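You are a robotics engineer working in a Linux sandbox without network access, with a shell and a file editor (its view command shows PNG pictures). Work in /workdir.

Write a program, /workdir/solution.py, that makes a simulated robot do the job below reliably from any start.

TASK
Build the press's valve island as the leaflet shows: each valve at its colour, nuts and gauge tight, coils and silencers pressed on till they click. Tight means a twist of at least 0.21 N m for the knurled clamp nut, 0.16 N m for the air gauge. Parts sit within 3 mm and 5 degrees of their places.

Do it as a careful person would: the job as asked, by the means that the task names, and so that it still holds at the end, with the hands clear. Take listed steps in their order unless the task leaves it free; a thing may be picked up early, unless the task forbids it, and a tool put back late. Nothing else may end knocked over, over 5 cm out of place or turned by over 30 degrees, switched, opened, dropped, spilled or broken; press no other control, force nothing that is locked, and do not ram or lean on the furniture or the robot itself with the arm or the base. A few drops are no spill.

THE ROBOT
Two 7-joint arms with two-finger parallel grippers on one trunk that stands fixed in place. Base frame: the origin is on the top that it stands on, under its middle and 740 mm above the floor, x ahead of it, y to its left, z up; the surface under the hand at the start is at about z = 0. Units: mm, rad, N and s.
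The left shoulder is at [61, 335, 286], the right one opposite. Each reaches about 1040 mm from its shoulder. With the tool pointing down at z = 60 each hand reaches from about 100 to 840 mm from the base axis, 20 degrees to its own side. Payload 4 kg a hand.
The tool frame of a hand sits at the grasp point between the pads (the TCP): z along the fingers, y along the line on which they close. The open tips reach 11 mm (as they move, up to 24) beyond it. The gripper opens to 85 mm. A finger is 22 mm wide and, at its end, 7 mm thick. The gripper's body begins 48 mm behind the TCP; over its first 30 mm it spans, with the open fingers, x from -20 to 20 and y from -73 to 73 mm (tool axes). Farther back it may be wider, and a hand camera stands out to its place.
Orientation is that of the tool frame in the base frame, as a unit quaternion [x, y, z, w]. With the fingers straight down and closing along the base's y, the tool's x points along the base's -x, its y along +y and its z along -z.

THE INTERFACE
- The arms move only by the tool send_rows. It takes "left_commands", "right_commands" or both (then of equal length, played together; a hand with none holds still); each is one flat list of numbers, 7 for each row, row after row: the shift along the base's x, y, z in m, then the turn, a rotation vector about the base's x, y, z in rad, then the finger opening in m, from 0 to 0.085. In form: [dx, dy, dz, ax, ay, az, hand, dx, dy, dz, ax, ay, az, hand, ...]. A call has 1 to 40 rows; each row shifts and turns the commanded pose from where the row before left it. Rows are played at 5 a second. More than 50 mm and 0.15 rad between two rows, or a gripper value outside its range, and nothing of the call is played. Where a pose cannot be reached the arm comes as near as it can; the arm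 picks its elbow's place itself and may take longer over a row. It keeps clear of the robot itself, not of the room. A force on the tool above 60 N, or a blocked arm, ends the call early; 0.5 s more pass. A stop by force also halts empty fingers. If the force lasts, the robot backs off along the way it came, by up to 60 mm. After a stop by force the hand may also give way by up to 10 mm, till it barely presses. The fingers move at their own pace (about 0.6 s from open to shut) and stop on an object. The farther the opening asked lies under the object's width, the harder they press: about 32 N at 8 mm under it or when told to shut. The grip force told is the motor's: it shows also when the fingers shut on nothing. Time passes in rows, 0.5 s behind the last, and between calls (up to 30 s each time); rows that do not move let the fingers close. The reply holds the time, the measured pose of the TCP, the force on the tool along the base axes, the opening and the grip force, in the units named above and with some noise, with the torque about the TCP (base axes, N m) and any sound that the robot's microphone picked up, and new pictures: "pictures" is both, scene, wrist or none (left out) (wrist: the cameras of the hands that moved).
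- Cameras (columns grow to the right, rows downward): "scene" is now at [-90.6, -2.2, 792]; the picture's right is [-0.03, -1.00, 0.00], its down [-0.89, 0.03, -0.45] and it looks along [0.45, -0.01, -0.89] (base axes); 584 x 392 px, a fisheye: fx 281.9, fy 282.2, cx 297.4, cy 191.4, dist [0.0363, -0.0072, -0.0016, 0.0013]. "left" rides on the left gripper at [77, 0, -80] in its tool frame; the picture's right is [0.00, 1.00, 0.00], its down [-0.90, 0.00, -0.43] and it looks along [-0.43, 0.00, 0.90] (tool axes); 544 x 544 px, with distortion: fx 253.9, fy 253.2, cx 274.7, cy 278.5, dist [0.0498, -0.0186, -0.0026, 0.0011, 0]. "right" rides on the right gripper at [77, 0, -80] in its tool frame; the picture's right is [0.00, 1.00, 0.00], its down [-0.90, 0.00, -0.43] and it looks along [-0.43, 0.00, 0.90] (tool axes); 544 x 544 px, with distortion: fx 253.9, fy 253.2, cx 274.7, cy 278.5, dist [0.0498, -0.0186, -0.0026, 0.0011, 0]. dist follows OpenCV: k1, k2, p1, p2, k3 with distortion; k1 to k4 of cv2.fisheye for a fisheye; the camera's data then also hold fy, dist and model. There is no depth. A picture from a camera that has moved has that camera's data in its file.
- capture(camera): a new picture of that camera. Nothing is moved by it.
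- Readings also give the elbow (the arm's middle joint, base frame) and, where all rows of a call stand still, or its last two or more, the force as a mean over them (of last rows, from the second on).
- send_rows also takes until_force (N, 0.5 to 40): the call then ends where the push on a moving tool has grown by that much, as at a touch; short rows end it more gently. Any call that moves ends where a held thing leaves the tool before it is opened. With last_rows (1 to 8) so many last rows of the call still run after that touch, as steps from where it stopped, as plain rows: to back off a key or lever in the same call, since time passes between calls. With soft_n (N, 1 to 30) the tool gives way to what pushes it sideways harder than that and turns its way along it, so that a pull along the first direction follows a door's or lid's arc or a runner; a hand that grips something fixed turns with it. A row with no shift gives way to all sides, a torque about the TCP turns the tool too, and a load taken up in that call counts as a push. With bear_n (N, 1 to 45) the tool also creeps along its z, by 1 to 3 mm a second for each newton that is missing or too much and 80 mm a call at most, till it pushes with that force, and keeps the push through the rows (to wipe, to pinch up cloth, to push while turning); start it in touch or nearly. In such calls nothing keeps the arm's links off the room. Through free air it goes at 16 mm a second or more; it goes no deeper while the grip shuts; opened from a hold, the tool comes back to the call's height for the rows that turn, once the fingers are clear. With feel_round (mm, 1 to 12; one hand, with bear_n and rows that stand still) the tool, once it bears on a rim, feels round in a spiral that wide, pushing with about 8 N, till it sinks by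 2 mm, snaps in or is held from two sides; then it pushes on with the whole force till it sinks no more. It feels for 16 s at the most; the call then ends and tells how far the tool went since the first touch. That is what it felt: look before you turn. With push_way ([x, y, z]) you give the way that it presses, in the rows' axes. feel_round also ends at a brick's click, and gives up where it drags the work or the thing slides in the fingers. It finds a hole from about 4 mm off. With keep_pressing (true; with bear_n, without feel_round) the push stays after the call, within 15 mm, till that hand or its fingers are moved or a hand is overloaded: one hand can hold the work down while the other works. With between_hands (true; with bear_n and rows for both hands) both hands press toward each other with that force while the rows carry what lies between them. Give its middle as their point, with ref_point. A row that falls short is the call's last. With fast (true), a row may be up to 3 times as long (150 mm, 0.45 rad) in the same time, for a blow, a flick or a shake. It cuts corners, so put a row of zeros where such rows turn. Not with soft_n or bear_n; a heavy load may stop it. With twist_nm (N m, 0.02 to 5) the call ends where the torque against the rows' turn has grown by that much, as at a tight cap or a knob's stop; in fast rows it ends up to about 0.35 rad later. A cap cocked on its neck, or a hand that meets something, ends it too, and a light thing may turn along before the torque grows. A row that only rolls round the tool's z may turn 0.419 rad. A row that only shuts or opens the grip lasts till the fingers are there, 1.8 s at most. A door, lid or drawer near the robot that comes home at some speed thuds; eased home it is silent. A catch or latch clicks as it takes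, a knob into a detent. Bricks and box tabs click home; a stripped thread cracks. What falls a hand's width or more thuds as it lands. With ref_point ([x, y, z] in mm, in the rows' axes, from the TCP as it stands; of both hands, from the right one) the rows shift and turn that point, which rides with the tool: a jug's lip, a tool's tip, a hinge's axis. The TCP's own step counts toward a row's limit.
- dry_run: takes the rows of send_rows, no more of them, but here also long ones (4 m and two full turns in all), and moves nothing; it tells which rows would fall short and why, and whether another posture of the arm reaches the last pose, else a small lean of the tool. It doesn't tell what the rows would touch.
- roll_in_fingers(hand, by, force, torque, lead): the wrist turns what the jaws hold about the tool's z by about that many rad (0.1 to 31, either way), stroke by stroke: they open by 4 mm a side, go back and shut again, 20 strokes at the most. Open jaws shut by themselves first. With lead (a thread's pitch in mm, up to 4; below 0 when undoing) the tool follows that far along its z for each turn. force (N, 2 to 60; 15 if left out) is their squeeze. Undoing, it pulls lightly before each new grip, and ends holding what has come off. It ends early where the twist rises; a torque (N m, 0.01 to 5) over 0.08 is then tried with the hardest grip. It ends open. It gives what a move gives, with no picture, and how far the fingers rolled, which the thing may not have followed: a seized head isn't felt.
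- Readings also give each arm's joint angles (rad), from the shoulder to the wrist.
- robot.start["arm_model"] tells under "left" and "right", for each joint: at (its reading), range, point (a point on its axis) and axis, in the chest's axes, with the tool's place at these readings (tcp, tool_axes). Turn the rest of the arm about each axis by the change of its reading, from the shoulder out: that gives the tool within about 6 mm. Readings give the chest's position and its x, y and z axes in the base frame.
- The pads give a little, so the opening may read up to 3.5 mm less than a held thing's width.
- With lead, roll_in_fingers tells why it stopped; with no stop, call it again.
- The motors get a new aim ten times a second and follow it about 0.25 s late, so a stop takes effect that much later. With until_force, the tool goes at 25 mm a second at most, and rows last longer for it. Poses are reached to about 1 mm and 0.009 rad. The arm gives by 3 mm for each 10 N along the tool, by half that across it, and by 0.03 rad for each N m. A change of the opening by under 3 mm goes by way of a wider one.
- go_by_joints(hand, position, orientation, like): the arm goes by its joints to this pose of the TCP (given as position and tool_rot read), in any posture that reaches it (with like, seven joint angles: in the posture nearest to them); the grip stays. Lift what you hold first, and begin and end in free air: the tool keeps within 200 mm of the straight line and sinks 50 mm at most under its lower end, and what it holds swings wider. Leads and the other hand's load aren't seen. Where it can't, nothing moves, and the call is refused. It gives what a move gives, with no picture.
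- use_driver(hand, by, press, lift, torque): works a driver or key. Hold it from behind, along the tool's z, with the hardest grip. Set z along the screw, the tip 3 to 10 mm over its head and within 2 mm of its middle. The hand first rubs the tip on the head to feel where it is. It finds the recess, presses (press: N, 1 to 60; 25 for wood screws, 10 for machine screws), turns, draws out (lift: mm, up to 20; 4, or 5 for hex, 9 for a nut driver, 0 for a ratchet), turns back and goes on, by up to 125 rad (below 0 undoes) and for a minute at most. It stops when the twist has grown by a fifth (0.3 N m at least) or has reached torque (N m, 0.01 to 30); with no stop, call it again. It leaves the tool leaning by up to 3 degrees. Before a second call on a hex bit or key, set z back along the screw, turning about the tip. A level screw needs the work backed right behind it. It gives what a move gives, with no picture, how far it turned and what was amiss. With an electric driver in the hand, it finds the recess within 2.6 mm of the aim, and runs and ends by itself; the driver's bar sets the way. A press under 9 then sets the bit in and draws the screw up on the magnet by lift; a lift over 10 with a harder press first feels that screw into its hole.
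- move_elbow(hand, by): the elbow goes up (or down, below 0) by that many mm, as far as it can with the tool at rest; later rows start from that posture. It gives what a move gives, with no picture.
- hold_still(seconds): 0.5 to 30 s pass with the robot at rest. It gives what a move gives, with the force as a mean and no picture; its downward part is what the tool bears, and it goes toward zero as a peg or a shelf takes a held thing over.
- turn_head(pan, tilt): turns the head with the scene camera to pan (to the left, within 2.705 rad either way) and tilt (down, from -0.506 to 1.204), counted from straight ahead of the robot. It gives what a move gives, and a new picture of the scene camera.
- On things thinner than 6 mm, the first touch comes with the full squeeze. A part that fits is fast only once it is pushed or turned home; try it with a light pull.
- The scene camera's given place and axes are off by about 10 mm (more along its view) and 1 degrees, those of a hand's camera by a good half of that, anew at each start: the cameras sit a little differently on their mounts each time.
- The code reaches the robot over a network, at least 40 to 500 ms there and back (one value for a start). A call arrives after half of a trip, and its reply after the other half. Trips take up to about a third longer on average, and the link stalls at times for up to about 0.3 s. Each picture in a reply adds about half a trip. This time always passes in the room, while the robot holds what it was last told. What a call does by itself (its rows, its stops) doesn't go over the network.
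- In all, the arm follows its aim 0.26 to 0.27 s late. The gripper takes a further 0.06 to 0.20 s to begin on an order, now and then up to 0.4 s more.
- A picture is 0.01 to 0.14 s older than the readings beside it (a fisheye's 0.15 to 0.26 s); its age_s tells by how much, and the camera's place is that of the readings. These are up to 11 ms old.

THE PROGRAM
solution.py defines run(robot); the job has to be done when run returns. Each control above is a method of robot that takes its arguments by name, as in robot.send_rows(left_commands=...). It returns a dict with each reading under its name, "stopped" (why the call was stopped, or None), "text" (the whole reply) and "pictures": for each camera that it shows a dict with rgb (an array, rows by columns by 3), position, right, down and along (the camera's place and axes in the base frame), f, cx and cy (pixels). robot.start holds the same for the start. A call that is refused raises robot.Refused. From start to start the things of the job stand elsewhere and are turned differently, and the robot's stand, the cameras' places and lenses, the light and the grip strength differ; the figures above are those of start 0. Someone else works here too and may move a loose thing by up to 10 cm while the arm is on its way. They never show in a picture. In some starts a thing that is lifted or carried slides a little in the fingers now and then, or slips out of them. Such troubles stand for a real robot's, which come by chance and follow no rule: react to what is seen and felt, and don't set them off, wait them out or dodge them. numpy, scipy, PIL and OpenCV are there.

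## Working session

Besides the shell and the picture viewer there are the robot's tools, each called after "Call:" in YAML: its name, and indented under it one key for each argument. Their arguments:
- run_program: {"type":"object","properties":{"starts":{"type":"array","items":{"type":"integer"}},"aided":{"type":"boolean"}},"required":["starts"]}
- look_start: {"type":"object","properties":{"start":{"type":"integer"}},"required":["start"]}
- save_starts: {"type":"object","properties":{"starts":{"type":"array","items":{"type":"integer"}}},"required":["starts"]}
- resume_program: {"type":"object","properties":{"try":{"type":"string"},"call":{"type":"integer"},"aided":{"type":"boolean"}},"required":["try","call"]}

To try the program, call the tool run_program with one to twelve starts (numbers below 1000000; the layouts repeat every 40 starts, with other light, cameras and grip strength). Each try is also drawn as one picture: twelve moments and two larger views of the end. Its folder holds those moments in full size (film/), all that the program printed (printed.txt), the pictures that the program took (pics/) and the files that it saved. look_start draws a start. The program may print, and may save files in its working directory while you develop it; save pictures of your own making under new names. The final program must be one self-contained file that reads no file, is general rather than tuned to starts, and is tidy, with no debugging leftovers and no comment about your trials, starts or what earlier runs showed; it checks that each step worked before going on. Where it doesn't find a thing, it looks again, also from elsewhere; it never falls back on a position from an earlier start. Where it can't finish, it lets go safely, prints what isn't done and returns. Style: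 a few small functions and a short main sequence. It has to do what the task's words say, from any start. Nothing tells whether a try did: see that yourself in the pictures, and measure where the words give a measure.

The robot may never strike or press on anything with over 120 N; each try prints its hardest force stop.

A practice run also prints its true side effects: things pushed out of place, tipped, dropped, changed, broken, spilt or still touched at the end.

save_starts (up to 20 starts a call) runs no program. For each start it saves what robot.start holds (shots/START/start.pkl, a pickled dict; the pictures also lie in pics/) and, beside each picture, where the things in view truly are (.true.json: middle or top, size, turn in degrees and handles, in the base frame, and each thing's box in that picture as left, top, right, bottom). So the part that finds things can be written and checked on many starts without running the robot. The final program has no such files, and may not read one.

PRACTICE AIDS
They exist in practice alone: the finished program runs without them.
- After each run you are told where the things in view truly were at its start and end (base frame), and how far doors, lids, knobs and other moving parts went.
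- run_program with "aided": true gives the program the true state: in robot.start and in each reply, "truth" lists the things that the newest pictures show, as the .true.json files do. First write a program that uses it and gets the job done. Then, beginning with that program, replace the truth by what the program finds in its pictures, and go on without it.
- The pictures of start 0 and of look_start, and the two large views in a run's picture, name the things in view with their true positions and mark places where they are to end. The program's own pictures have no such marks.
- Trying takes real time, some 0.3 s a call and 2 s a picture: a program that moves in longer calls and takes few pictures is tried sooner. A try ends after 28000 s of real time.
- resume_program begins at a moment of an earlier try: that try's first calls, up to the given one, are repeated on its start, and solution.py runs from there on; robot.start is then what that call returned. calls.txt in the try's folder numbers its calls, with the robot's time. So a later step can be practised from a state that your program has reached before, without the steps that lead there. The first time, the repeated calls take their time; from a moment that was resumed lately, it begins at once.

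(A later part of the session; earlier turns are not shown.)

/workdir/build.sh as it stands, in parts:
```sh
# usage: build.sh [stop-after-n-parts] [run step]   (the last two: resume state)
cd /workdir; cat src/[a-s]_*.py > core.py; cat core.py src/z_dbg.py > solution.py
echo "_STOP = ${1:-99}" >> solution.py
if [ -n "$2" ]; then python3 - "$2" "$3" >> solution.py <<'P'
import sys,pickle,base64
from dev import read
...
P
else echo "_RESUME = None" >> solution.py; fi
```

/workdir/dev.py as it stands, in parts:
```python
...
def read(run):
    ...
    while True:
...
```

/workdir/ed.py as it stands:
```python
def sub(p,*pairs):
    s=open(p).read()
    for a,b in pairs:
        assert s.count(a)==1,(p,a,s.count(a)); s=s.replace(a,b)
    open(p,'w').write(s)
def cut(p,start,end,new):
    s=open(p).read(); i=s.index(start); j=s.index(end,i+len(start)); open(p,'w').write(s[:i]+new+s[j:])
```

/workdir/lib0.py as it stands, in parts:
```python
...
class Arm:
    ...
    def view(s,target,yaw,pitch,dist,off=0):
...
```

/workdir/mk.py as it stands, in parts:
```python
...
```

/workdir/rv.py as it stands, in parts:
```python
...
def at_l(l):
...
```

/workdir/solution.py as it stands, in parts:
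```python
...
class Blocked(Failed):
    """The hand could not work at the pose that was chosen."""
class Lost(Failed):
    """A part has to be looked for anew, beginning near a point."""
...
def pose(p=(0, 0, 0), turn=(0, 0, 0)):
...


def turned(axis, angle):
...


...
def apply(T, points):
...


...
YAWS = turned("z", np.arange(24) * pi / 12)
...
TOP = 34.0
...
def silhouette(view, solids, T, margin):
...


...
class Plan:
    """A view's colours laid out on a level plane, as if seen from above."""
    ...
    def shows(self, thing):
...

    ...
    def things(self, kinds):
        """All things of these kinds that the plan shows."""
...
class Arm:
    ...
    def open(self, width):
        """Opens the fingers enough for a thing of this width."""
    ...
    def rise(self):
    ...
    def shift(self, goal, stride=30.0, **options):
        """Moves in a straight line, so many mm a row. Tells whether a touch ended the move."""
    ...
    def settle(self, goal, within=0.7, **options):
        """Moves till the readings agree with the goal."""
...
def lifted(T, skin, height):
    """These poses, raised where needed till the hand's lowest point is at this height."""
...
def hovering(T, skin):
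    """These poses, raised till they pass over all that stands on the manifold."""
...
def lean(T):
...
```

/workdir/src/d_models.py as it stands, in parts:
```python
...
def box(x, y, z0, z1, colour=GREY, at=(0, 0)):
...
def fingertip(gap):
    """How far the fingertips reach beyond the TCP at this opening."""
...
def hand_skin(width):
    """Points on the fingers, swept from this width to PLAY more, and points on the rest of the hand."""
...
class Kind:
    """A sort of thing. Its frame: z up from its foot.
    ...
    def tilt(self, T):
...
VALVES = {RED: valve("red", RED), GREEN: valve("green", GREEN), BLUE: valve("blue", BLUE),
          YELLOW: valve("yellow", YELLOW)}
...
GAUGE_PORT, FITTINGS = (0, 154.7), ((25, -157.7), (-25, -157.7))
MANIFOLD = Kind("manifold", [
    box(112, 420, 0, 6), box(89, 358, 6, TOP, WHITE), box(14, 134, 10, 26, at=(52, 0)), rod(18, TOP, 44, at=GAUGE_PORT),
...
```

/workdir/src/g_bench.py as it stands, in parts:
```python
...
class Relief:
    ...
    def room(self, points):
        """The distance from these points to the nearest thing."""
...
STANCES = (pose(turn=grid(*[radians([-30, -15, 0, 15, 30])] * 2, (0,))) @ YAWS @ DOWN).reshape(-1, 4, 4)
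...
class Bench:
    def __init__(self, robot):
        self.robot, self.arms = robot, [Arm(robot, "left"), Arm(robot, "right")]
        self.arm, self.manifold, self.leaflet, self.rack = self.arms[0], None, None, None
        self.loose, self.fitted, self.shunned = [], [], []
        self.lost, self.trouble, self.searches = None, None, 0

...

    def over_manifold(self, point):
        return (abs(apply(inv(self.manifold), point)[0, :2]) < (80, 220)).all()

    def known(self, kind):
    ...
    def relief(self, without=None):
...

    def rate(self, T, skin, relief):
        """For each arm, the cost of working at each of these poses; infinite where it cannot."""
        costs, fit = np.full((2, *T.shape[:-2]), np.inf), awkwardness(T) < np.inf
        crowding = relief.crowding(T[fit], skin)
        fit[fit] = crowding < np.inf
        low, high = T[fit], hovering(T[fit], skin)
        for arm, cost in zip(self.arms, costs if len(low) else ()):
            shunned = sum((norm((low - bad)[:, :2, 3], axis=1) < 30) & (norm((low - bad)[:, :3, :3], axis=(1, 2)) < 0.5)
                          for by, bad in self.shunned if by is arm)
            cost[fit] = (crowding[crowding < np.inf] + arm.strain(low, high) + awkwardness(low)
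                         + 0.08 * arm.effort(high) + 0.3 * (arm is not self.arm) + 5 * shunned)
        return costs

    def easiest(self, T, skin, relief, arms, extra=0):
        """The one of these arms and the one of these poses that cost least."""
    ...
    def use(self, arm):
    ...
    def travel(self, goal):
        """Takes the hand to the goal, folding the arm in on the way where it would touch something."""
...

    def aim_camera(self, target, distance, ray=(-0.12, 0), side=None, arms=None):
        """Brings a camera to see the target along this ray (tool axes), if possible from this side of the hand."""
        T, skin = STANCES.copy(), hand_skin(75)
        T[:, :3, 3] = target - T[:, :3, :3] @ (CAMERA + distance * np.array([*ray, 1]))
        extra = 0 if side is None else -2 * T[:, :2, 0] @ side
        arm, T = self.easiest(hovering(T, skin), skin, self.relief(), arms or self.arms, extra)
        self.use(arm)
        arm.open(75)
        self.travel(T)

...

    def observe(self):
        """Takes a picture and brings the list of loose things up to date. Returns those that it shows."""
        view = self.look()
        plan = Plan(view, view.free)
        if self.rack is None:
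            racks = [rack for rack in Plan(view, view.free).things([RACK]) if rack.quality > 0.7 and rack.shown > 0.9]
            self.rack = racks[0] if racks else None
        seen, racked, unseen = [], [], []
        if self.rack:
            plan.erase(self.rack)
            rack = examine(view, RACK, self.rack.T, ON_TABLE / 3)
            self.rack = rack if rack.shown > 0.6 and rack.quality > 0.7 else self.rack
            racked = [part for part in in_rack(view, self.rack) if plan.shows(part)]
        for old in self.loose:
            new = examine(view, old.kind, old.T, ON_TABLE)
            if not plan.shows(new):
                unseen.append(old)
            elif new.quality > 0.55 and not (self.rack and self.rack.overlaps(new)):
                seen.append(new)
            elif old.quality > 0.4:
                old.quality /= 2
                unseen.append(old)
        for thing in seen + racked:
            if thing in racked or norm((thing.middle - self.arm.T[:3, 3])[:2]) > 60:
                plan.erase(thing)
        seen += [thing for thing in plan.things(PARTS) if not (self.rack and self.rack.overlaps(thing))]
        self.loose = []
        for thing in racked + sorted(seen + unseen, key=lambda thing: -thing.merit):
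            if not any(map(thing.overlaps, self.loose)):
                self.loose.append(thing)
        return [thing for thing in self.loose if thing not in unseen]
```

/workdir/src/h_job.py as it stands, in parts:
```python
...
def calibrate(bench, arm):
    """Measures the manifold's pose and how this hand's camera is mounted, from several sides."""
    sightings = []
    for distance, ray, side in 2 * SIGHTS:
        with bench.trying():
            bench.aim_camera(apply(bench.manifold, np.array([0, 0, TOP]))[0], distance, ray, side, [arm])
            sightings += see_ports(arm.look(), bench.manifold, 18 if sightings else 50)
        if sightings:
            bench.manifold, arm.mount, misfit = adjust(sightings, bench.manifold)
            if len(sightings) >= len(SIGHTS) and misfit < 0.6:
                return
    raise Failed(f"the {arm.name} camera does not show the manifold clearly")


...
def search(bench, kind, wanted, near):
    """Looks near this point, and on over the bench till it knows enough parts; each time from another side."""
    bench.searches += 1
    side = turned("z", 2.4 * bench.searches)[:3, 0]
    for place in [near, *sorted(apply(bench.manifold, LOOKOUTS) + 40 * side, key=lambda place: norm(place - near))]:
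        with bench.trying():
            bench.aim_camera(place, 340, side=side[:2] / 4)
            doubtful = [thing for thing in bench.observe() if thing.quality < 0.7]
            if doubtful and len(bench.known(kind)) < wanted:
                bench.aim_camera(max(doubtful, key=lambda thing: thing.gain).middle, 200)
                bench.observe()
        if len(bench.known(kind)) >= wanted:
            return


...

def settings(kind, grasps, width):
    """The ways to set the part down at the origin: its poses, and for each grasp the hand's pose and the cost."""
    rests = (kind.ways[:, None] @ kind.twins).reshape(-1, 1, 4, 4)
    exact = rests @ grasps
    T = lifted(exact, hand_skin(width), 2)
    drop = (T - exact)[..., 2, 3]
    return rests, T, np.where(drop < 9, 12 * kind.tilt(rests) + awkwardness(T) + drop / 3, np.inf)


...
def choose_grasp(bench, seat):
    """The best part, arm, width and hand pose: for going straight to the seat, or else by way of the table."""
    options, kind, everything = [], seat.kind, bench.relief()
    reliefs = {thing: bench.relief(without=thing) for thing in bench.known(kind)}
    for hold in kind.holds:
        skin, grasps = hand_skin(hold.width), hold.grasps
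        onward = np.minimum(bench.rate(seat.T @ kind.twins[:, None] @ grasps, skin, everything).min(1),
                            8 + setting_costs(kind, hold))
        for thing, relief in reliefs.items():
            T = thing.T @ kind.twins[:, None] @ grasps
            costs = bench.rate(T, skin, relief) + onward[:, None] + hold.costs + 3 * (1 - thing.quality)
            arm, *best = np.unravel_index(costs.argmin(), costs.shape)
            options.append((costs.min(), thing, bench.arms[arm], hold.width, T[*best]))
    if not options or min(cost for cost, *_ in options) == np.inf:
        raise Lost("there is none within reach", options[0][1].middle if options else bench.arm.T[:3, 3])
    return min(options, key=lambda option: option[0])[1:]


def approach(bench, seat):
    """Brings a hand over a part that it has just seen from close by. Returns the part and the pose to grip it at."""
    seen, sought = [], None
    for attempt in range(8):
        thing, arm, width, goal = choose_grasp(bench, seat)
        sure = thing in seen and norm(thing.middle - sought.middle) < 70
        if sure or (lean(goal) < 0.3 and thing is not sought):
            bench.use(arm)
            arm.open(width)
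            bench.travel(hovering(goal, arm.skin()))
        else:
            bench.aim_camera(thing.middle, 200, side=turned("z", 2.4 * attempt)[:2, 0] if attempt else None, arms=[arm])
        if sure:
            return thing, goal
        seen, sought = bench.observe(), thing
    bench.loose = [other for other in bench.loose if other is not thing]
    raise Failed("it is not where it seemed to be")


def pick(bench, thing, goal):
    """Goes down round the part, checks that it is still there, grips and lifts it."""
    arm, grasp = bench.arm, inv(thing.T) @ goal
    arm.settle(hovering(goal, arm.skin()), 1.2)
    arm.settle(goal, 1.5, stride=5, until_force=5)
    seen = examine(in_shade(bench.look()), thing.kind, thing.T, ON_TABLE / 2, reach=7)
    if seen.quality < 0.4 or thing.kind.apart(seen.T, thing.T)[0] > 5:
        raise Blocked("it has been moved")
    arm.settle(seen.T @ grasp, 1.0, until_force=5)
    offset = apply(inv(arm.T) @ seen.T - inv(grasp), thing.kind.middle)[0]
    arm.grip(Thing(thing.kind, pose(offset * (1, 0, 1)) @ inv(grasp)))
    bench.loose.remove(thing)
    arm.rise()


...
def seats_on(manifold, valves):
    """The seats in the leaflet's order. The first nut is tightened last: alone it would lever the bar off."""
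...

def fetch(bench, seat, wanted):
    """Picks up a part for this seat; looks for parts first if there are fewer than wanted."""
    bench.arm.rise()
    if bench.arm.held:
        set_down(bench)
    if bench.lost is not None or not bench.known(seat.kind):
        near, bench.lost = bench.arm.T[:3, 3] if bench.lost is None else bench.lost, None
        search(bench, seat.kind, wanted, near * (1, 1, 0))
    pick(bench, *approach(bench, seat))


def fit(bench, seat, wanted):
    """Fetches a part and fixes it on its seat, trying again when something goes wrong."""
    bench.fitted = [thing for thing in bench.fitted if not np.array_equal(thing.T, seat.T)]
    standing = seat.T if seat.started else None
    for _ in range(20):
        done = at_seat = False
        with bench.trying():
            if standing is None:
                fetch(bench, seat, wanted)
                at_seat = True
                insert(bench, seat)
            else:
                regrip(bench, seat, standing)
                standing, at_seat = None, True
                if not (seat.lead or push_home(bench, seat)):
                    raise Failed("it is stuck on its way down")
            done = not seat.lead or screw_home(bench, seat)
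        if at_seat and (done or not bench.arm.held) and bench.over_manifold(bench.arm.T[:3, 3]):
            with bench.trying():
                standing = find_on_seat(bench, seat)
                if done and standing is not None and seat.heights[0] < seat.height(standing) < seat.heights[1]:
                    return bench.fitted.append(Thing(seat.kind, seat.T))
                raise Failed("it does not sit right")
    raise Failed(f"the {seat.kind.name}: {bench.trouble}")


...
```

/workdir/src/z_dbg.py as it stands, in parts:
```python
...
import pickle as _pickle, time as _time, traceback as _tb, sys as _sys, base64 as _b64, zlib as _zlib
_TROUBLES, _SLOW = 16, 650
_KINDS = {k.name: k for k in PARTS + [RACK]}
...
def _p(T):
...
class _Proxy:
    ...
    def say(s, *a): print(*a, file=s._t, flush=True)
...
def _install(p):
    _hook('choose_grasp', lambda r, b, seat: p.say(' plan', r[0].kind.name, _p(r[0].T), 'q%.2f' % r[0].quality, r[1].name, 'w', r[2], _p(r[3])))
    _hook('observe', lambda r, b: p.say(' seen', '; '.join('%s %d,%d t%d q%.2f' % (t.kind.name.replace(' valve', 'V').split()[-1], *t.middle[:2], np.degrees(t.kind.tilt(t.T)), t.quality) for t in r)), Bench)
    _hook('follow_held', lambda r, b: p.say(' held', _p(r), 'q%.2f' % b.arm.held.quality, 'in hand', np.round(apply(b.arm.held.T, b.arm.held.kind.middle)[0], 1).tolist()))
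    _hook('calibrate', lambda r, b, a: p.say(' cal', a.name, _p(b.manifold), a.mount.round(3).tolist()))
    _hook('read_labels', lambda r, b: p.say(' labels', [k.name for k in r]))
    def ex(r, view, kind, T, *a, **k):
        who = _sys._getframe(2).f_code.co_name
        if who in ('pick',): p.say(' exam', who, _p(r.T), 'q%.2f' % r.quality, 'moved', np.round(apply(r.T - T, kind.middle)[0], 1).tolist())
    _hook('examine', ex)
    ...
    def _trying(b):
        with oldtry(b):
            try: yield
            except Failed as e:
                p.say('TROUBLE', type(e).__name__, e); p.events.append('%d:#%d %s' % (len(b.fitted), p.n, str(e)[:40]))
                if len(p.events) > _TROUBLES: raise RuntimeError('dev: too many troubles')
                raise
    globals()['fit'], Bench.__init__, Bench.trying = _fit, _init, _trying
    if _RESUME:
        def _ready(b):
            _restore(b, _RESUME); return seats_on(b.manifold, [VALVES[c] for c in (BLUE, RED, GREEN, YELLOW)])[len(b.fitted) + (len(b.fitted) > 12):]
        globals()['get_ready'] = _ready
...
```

```bash
cd /workdir && cp -r src src_018 && python3 - <<'E'
from ed import *
sub('src/g_bench.py',
("""    def rate(self, T, skin, relief):""",
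'''    def failures(self, arm, T):
        """How often this arm has failed at about these poses."""
        return sum((norm((T - bad)[..., :2, 3], axis=-1) < 30) & (norm((T - bad)[..., :3, :3], axis=(-1, -2)) < 0.5)
                   for by, bad in self.shunned if by is arm)

    def rate(self, T, skin, relief):'''),
("""            shunned = sum((norm((low - bad)[:, :2, 3], axis=1) < 30) & (norm((low - bad)[:, :3, :3], axis=(1, 2)) < 0.5)
                          for by, bad in self.shunned if by is arm)
""",""),
("+ 5 * shunned)","+ 5 * self.failures(arm, low))"),
("self.lost, self.trouble, self.searches = None, None, 0","self.lost, self.missing, self.trouble, self.searches = None, [], None, 0"),
("""    def over_manifold(self, point):
        return (abs(apply(inv(self.manifold), point)[0, :2]) < (80, 220)).all()
""","""    def over_manifold(self, point, margin=0):
        return (abs(apply(inv(self.manifold), point)[0, :2]) < DECK.corners[:, :2].max(0) + margin).all()
"""),
("""    def observe(self):""",
'''    def deck(self, view):
        """The plan of the manifold's top, as far as no part is fitted there."""
        mask = silhouette(view, [DECK], self.manifold, 0) & ~view.hidden
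        for thing in self.fitted:
            mask &= ~silhouette(view, thing.kind.solids, thing.T, 2)
        return Plan(view, mask, TOP)

    def observe(self):'''),
("        plan = Plan(view, view.free)\n","        plan, deck = Plan(view, view.free), self.deck(view)\n"),
("            if not plan.shows(new):","            if not (plan if apply(old.T, old.kind.corners)[:, 2].min() < 20 else deck).shows(new):"),
("""        self.loose = []
        for thing in racked""","""        seen += [thing for thing in deck.things(self.missing)
                 if self.over_manifold(thing.middle) and not any(map(thing.overlaps, self.fitted))]
        self.loose = []
        for thing in racked"""))
sub('src/d_models.py',("MANIFOLD = Kind(","DECK = box(89, 358, TOP, TOP + 16)\nMANIFOLD = Kind("))
sub('src/h_job.py',
("""    bench.searches += 1
""","""    bench.searches, bench.missing = bench.searches + 1, [kind]
"""),
('''    """The best part, arm, width and hand pose: for going straight to the seat, or else by way of the table."""''',
'''    """The best part, arm, width and hand pose: for going straight to the seat, or else by way of the table.

    Arm and pose are None where no hand can grip any of the parts."""'''),
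("""    if not options or min(cost for cost, *_ in options) == np.inf:
        raise Lost("there is none within reach", options[0][1].middle if options else bench.arm.T[:3, 3])
    return min(options, key=lambda option: option[0])[1:]
""",'''    if not options:
        raise Lost("there is none to be seen", bench.arm.T[:3, 3])
    cost, thing, arm, width, goal = min(options, key=lambda option: option[0])
    return (thing, arm, width, goal) if cost < np.inf else (thing, None, 0, None)


def nudge(bench, thing):
    """Pushes a part a little way into the open with the fingertips."""
    skin, others, ways = hand_skin(0), bench.relief(without=thing), YAWS[:, :3, 0]
    corners, tips = apply(thing.T, thing.kind.corners), pose((0, 0, fingertip(0)))
    behind = thing.middle * (1, 1, 0) + ways * (ways @ (corners - thing.middle).T - 20).min(1, keepdims=True)
    T = lifted(pose(behind)[:, None] @ STANCES[::5] @ inv(tips), skin, corners[:, 2].min() + 3)
    costs = np.max([bench.rate(pose(ways * gone)[:, None] @ T, skin, others).min(0) for gone in (20, 40, 60)], 0)
    ends = thing.middle + 50 * ways
    costs += (norm(ends - (330, 0, 0), axis=1) / 40 - others.room(ends).clip(0, 40) / 8)[:, None]
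    arm, goal = bench.easiest(T.reshape(-1, 4, 4), skin, bench.relief(), bench.arms, costs.ravel())
    way = ways[np.argmax(ways @ (thing.middle - (goal @ tips)[:3, 3]))]
    go_down(bench, arm, 0, goal, 1.5)
    bench.shunned.append((arm, goal))
    arm.shift(pose(60 * way) @ goal, 4, until_force=6)
    arm.shift(pose(-6 * way) @ arm.T)
    arm.rise()
'''),
("""        if sure or (lean(goal) < 0.3 and thing is not sought):
            bench.use(arm)
            arm.open(width)
            bench.travel(hovering(goal, arm.skin()))
        else:
            bench.aim_camera(thing.middle, 200, side=turned("z", 2.4 * attempt)[:2, 0] if attempt else None, arms=[arm])
        if sure:
            return thing, goal
""","""        if sure and arm:
            return thing, arm, width, goal
        if sure:
            nudge(bench, thing)
        if arm and lean(goal) < 0.3 and thing is not sought:
            go_over(bench, arm, width, goal)
        else:
            bench.aim_camera(thing.middle, 200, side=turned("z", 2.4 * attempt)[:2, 0] if attempt else None, arm=arm)
"""),
("""def pick(bench, thing, goal):
    \"\"\"Goes down round the part, checks that it is still there, grips and lifts it.\"\"\"
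    arm, grasp = bench.arm, inv(thing.T) @ goal
    arm.settle(hovering(goal, arm.skin()), 1.2)
    arm.settle(goal, 1.5, stride=5, until_force=5)
""","""def pick(bench, thing, arm, width, goal):
    \"\"\"Goes down round the part, checks that it is still there, grips and lifts it.\"\"\"
    grasp = inv(thing.T) @ goal
    go_down(bench, arm, width, goal, 1.5)
"""),
("""        raise Blocked("it has been moved")
""","""        if bench.failures(arm, goal) < 2:
            raise Blocked("it has been moved")
        seen = thing
"""),
("""def settings(kind, grasps, width):""",'''def go_over(bench, arm, width, goal):
    """Brings this arm's hand over a pose, open for a thing of this width."""
    bench.use(arm)
    arm.open(width)
    bench.travel(hovering(goal, arm.skin()))


def go_down(bench, arm, width, goal, within):
    go_over(bench, arm, width, goal)
    arm.settle(hovering(goal, arm.skin()), 1.2)
    arm.settle(goal, within, stride=5, until_force=5)


def settings(kind, grasps, width):'''),
("""    bench.use(arm)
    arm.open(hold.width)
    bench.travel(hovering(goal, skin))
    arm.settle(hovering(goal, skin), 1.2)
    arm.settle(goal, stride=5, until_force=5)
""","""    go_down(bench, arm, hold.width, goal, 0.7)
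"""),
("distance, ray, side, [arm])","distance, ray, side, arm)"),
("bench.over_manifold(bench.arm.T[:3, 3]):","bench.over_manifold(bench.arm.T[:3, 3], 40):"),
("""    standing = seat.T if seat.started else None
    for _ in range(20):
        done = at_seat = False
""","""    standing, bench.missing = seat.T if seat.started else None, []
    for attempt in range(20):
        done = at_seat = False
"""),
("fetch(bench, seat, wanted)\n                at_seat","fetch(bench, seat, wanted, thorough=attempt % 7 == 6)\n                at_seat"),
('''def fetch(bench, seat, wanted):
    """Picks up a part for this seat; looks for parts first if there are fewer than wanted."""''',
'''def fetch(bench, seat, wanted, thorough):
    """Picks up a part for this seat. Searches first if one is lost: till as many as wanted are known, or more."""'''),
("    if bench.lost is not None or not bench.known(seat.kind):","    if thorough or bench.lost is not None or not bench.known(seat.kind):"),
("search(bench, seat.kind, wanted, near","search(bench, seat.kind, wanted + thorough, near"))
sub('src/g_bench.py',("side=None, arms=None):","side=None, arm=None):"),("self.relief(), arms or self.arms, extra)","self.relief(), [arm] if arm else self.arms, extra)"))
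sub('src/z_dbg.py',("r[1].name, 'w', r[2], _p(r[3])))","*((r[1].name, 'w', r[2], _p(r[3])) if r[1] else ['NO GRASP'])))"),
("_TROUBLES, _SLOW = 16, 650","_TROUBLES, _SLOW, _DROP = 40, 900, None"),
("    if _RESUME:\n","""    rng, dropped, oldline = np.random.default_rng(int(abs(p.start['left_position'][0]) * 10)), set(), line_up
    def _line_up(b, seat):
        step = len(b.fitted); a = b.arm
        if _DROP and step not in dropped and step >= _DROP[0] and rng.random() < _DROP[1]:
            at = apply(b.manifold, np.r_[rng.uniform(-1, 1, 2) * (75, 230), 0])[0]
            T = pose(at - a.T[:3, 3] * (1, 1, 0) + (0, 0, 0)) @ a.T
            T = pose(T[:3, 3]) @ YAWS @ pose(-T[:3, 3]) @ T
            try: goal = b.easiest(T, a.skin(), b.relief(), [a])[1]
            except Failed: return oldline(b, seat)
            dropped.add(step); b.travel(goal); a.open(a.width); p.say('DROP at', np.round(at - b.manifold[:3, 3]).tolist())
            raise Lost('dev drop', a.T[:3, 3])
        dropped.add(step)
        return oldline(b, seat)
    globals()['line_up'] = _line_up
    if _RESUME:
"""))
E
sed -i 's/^echo "_STOP = ${1:-99}" >> solution.py/echo "_STOP = ${1:-99}; _DROP = ${DROP:-None}" >> solution.py/' build.sh && sh build.sh && cat > t33.py <<'E'
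"false things on the manifold's deck over logged pictures"
from rv import *
import glob,rv
from multiprocessing import Pool
def one(run):
    out=[]; step=0; c=0
    for l in read(run):
        if l['call']=='fit': step=len(l['state']['fitted']); continue
        if l['r'].get('pictures') and 'observe' in l['stack']:
            b,v=at_l(l); d=b.deck(v)
            if (d.colours!=0).any(2).sum()<1500: continue
            c+=1; seats=S.seats_on(b.manifold,[S.VALVES[c] for c in (S.BLUE,S.RED,S.GREEN,S.YELLOW)]); k=seats[min(step+(step>12),18)].kind
            for t in d.things([k]):
                if b.over_manifold(t.middle) and not any(map(t.overlaps,b.fitted)): out.append('%s #%d step %d %s %s t%.0f q%.2f'%(run,l['n'],step,k.name,S.apply(S.inv(b.manifold),t.middle)[0].round(),np.degrees(k.tilt(t.T)),t.quality))
    return out,c
if __name__=='__main__':
  for out,c in Pool(2).imap(one,sorted(p.split('/')[1] for p in glob.glob('runs/'+sys.argv[1]))): print(c,'views','\n'.join(out))
E
time python3 t33.py '018*'
```

```text
32 views 
14 views 
7 views 
17 views 
17 views 
14 views 
17 views 
13 views 
12 views 
17 views 
13 views 
12 views 
real	1m52.147s
user	3m12.987s
sys	0m4.493s
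```

```bash
cd /workdir; DROP="(0,0.5)" sh build.sh && tail -3 solution.py
```

```text
    print(len(p.bench.fitted), 'fitted', p.events[:12]); print('sim %.0f s, real %.0f s, cpu %.0f s, calls %d' % (p.t, _time.time() - p.t0, _time.process_time(), p.n))
_STOP = 99; _DROP = (0,0.5)
_RESUME = None
```

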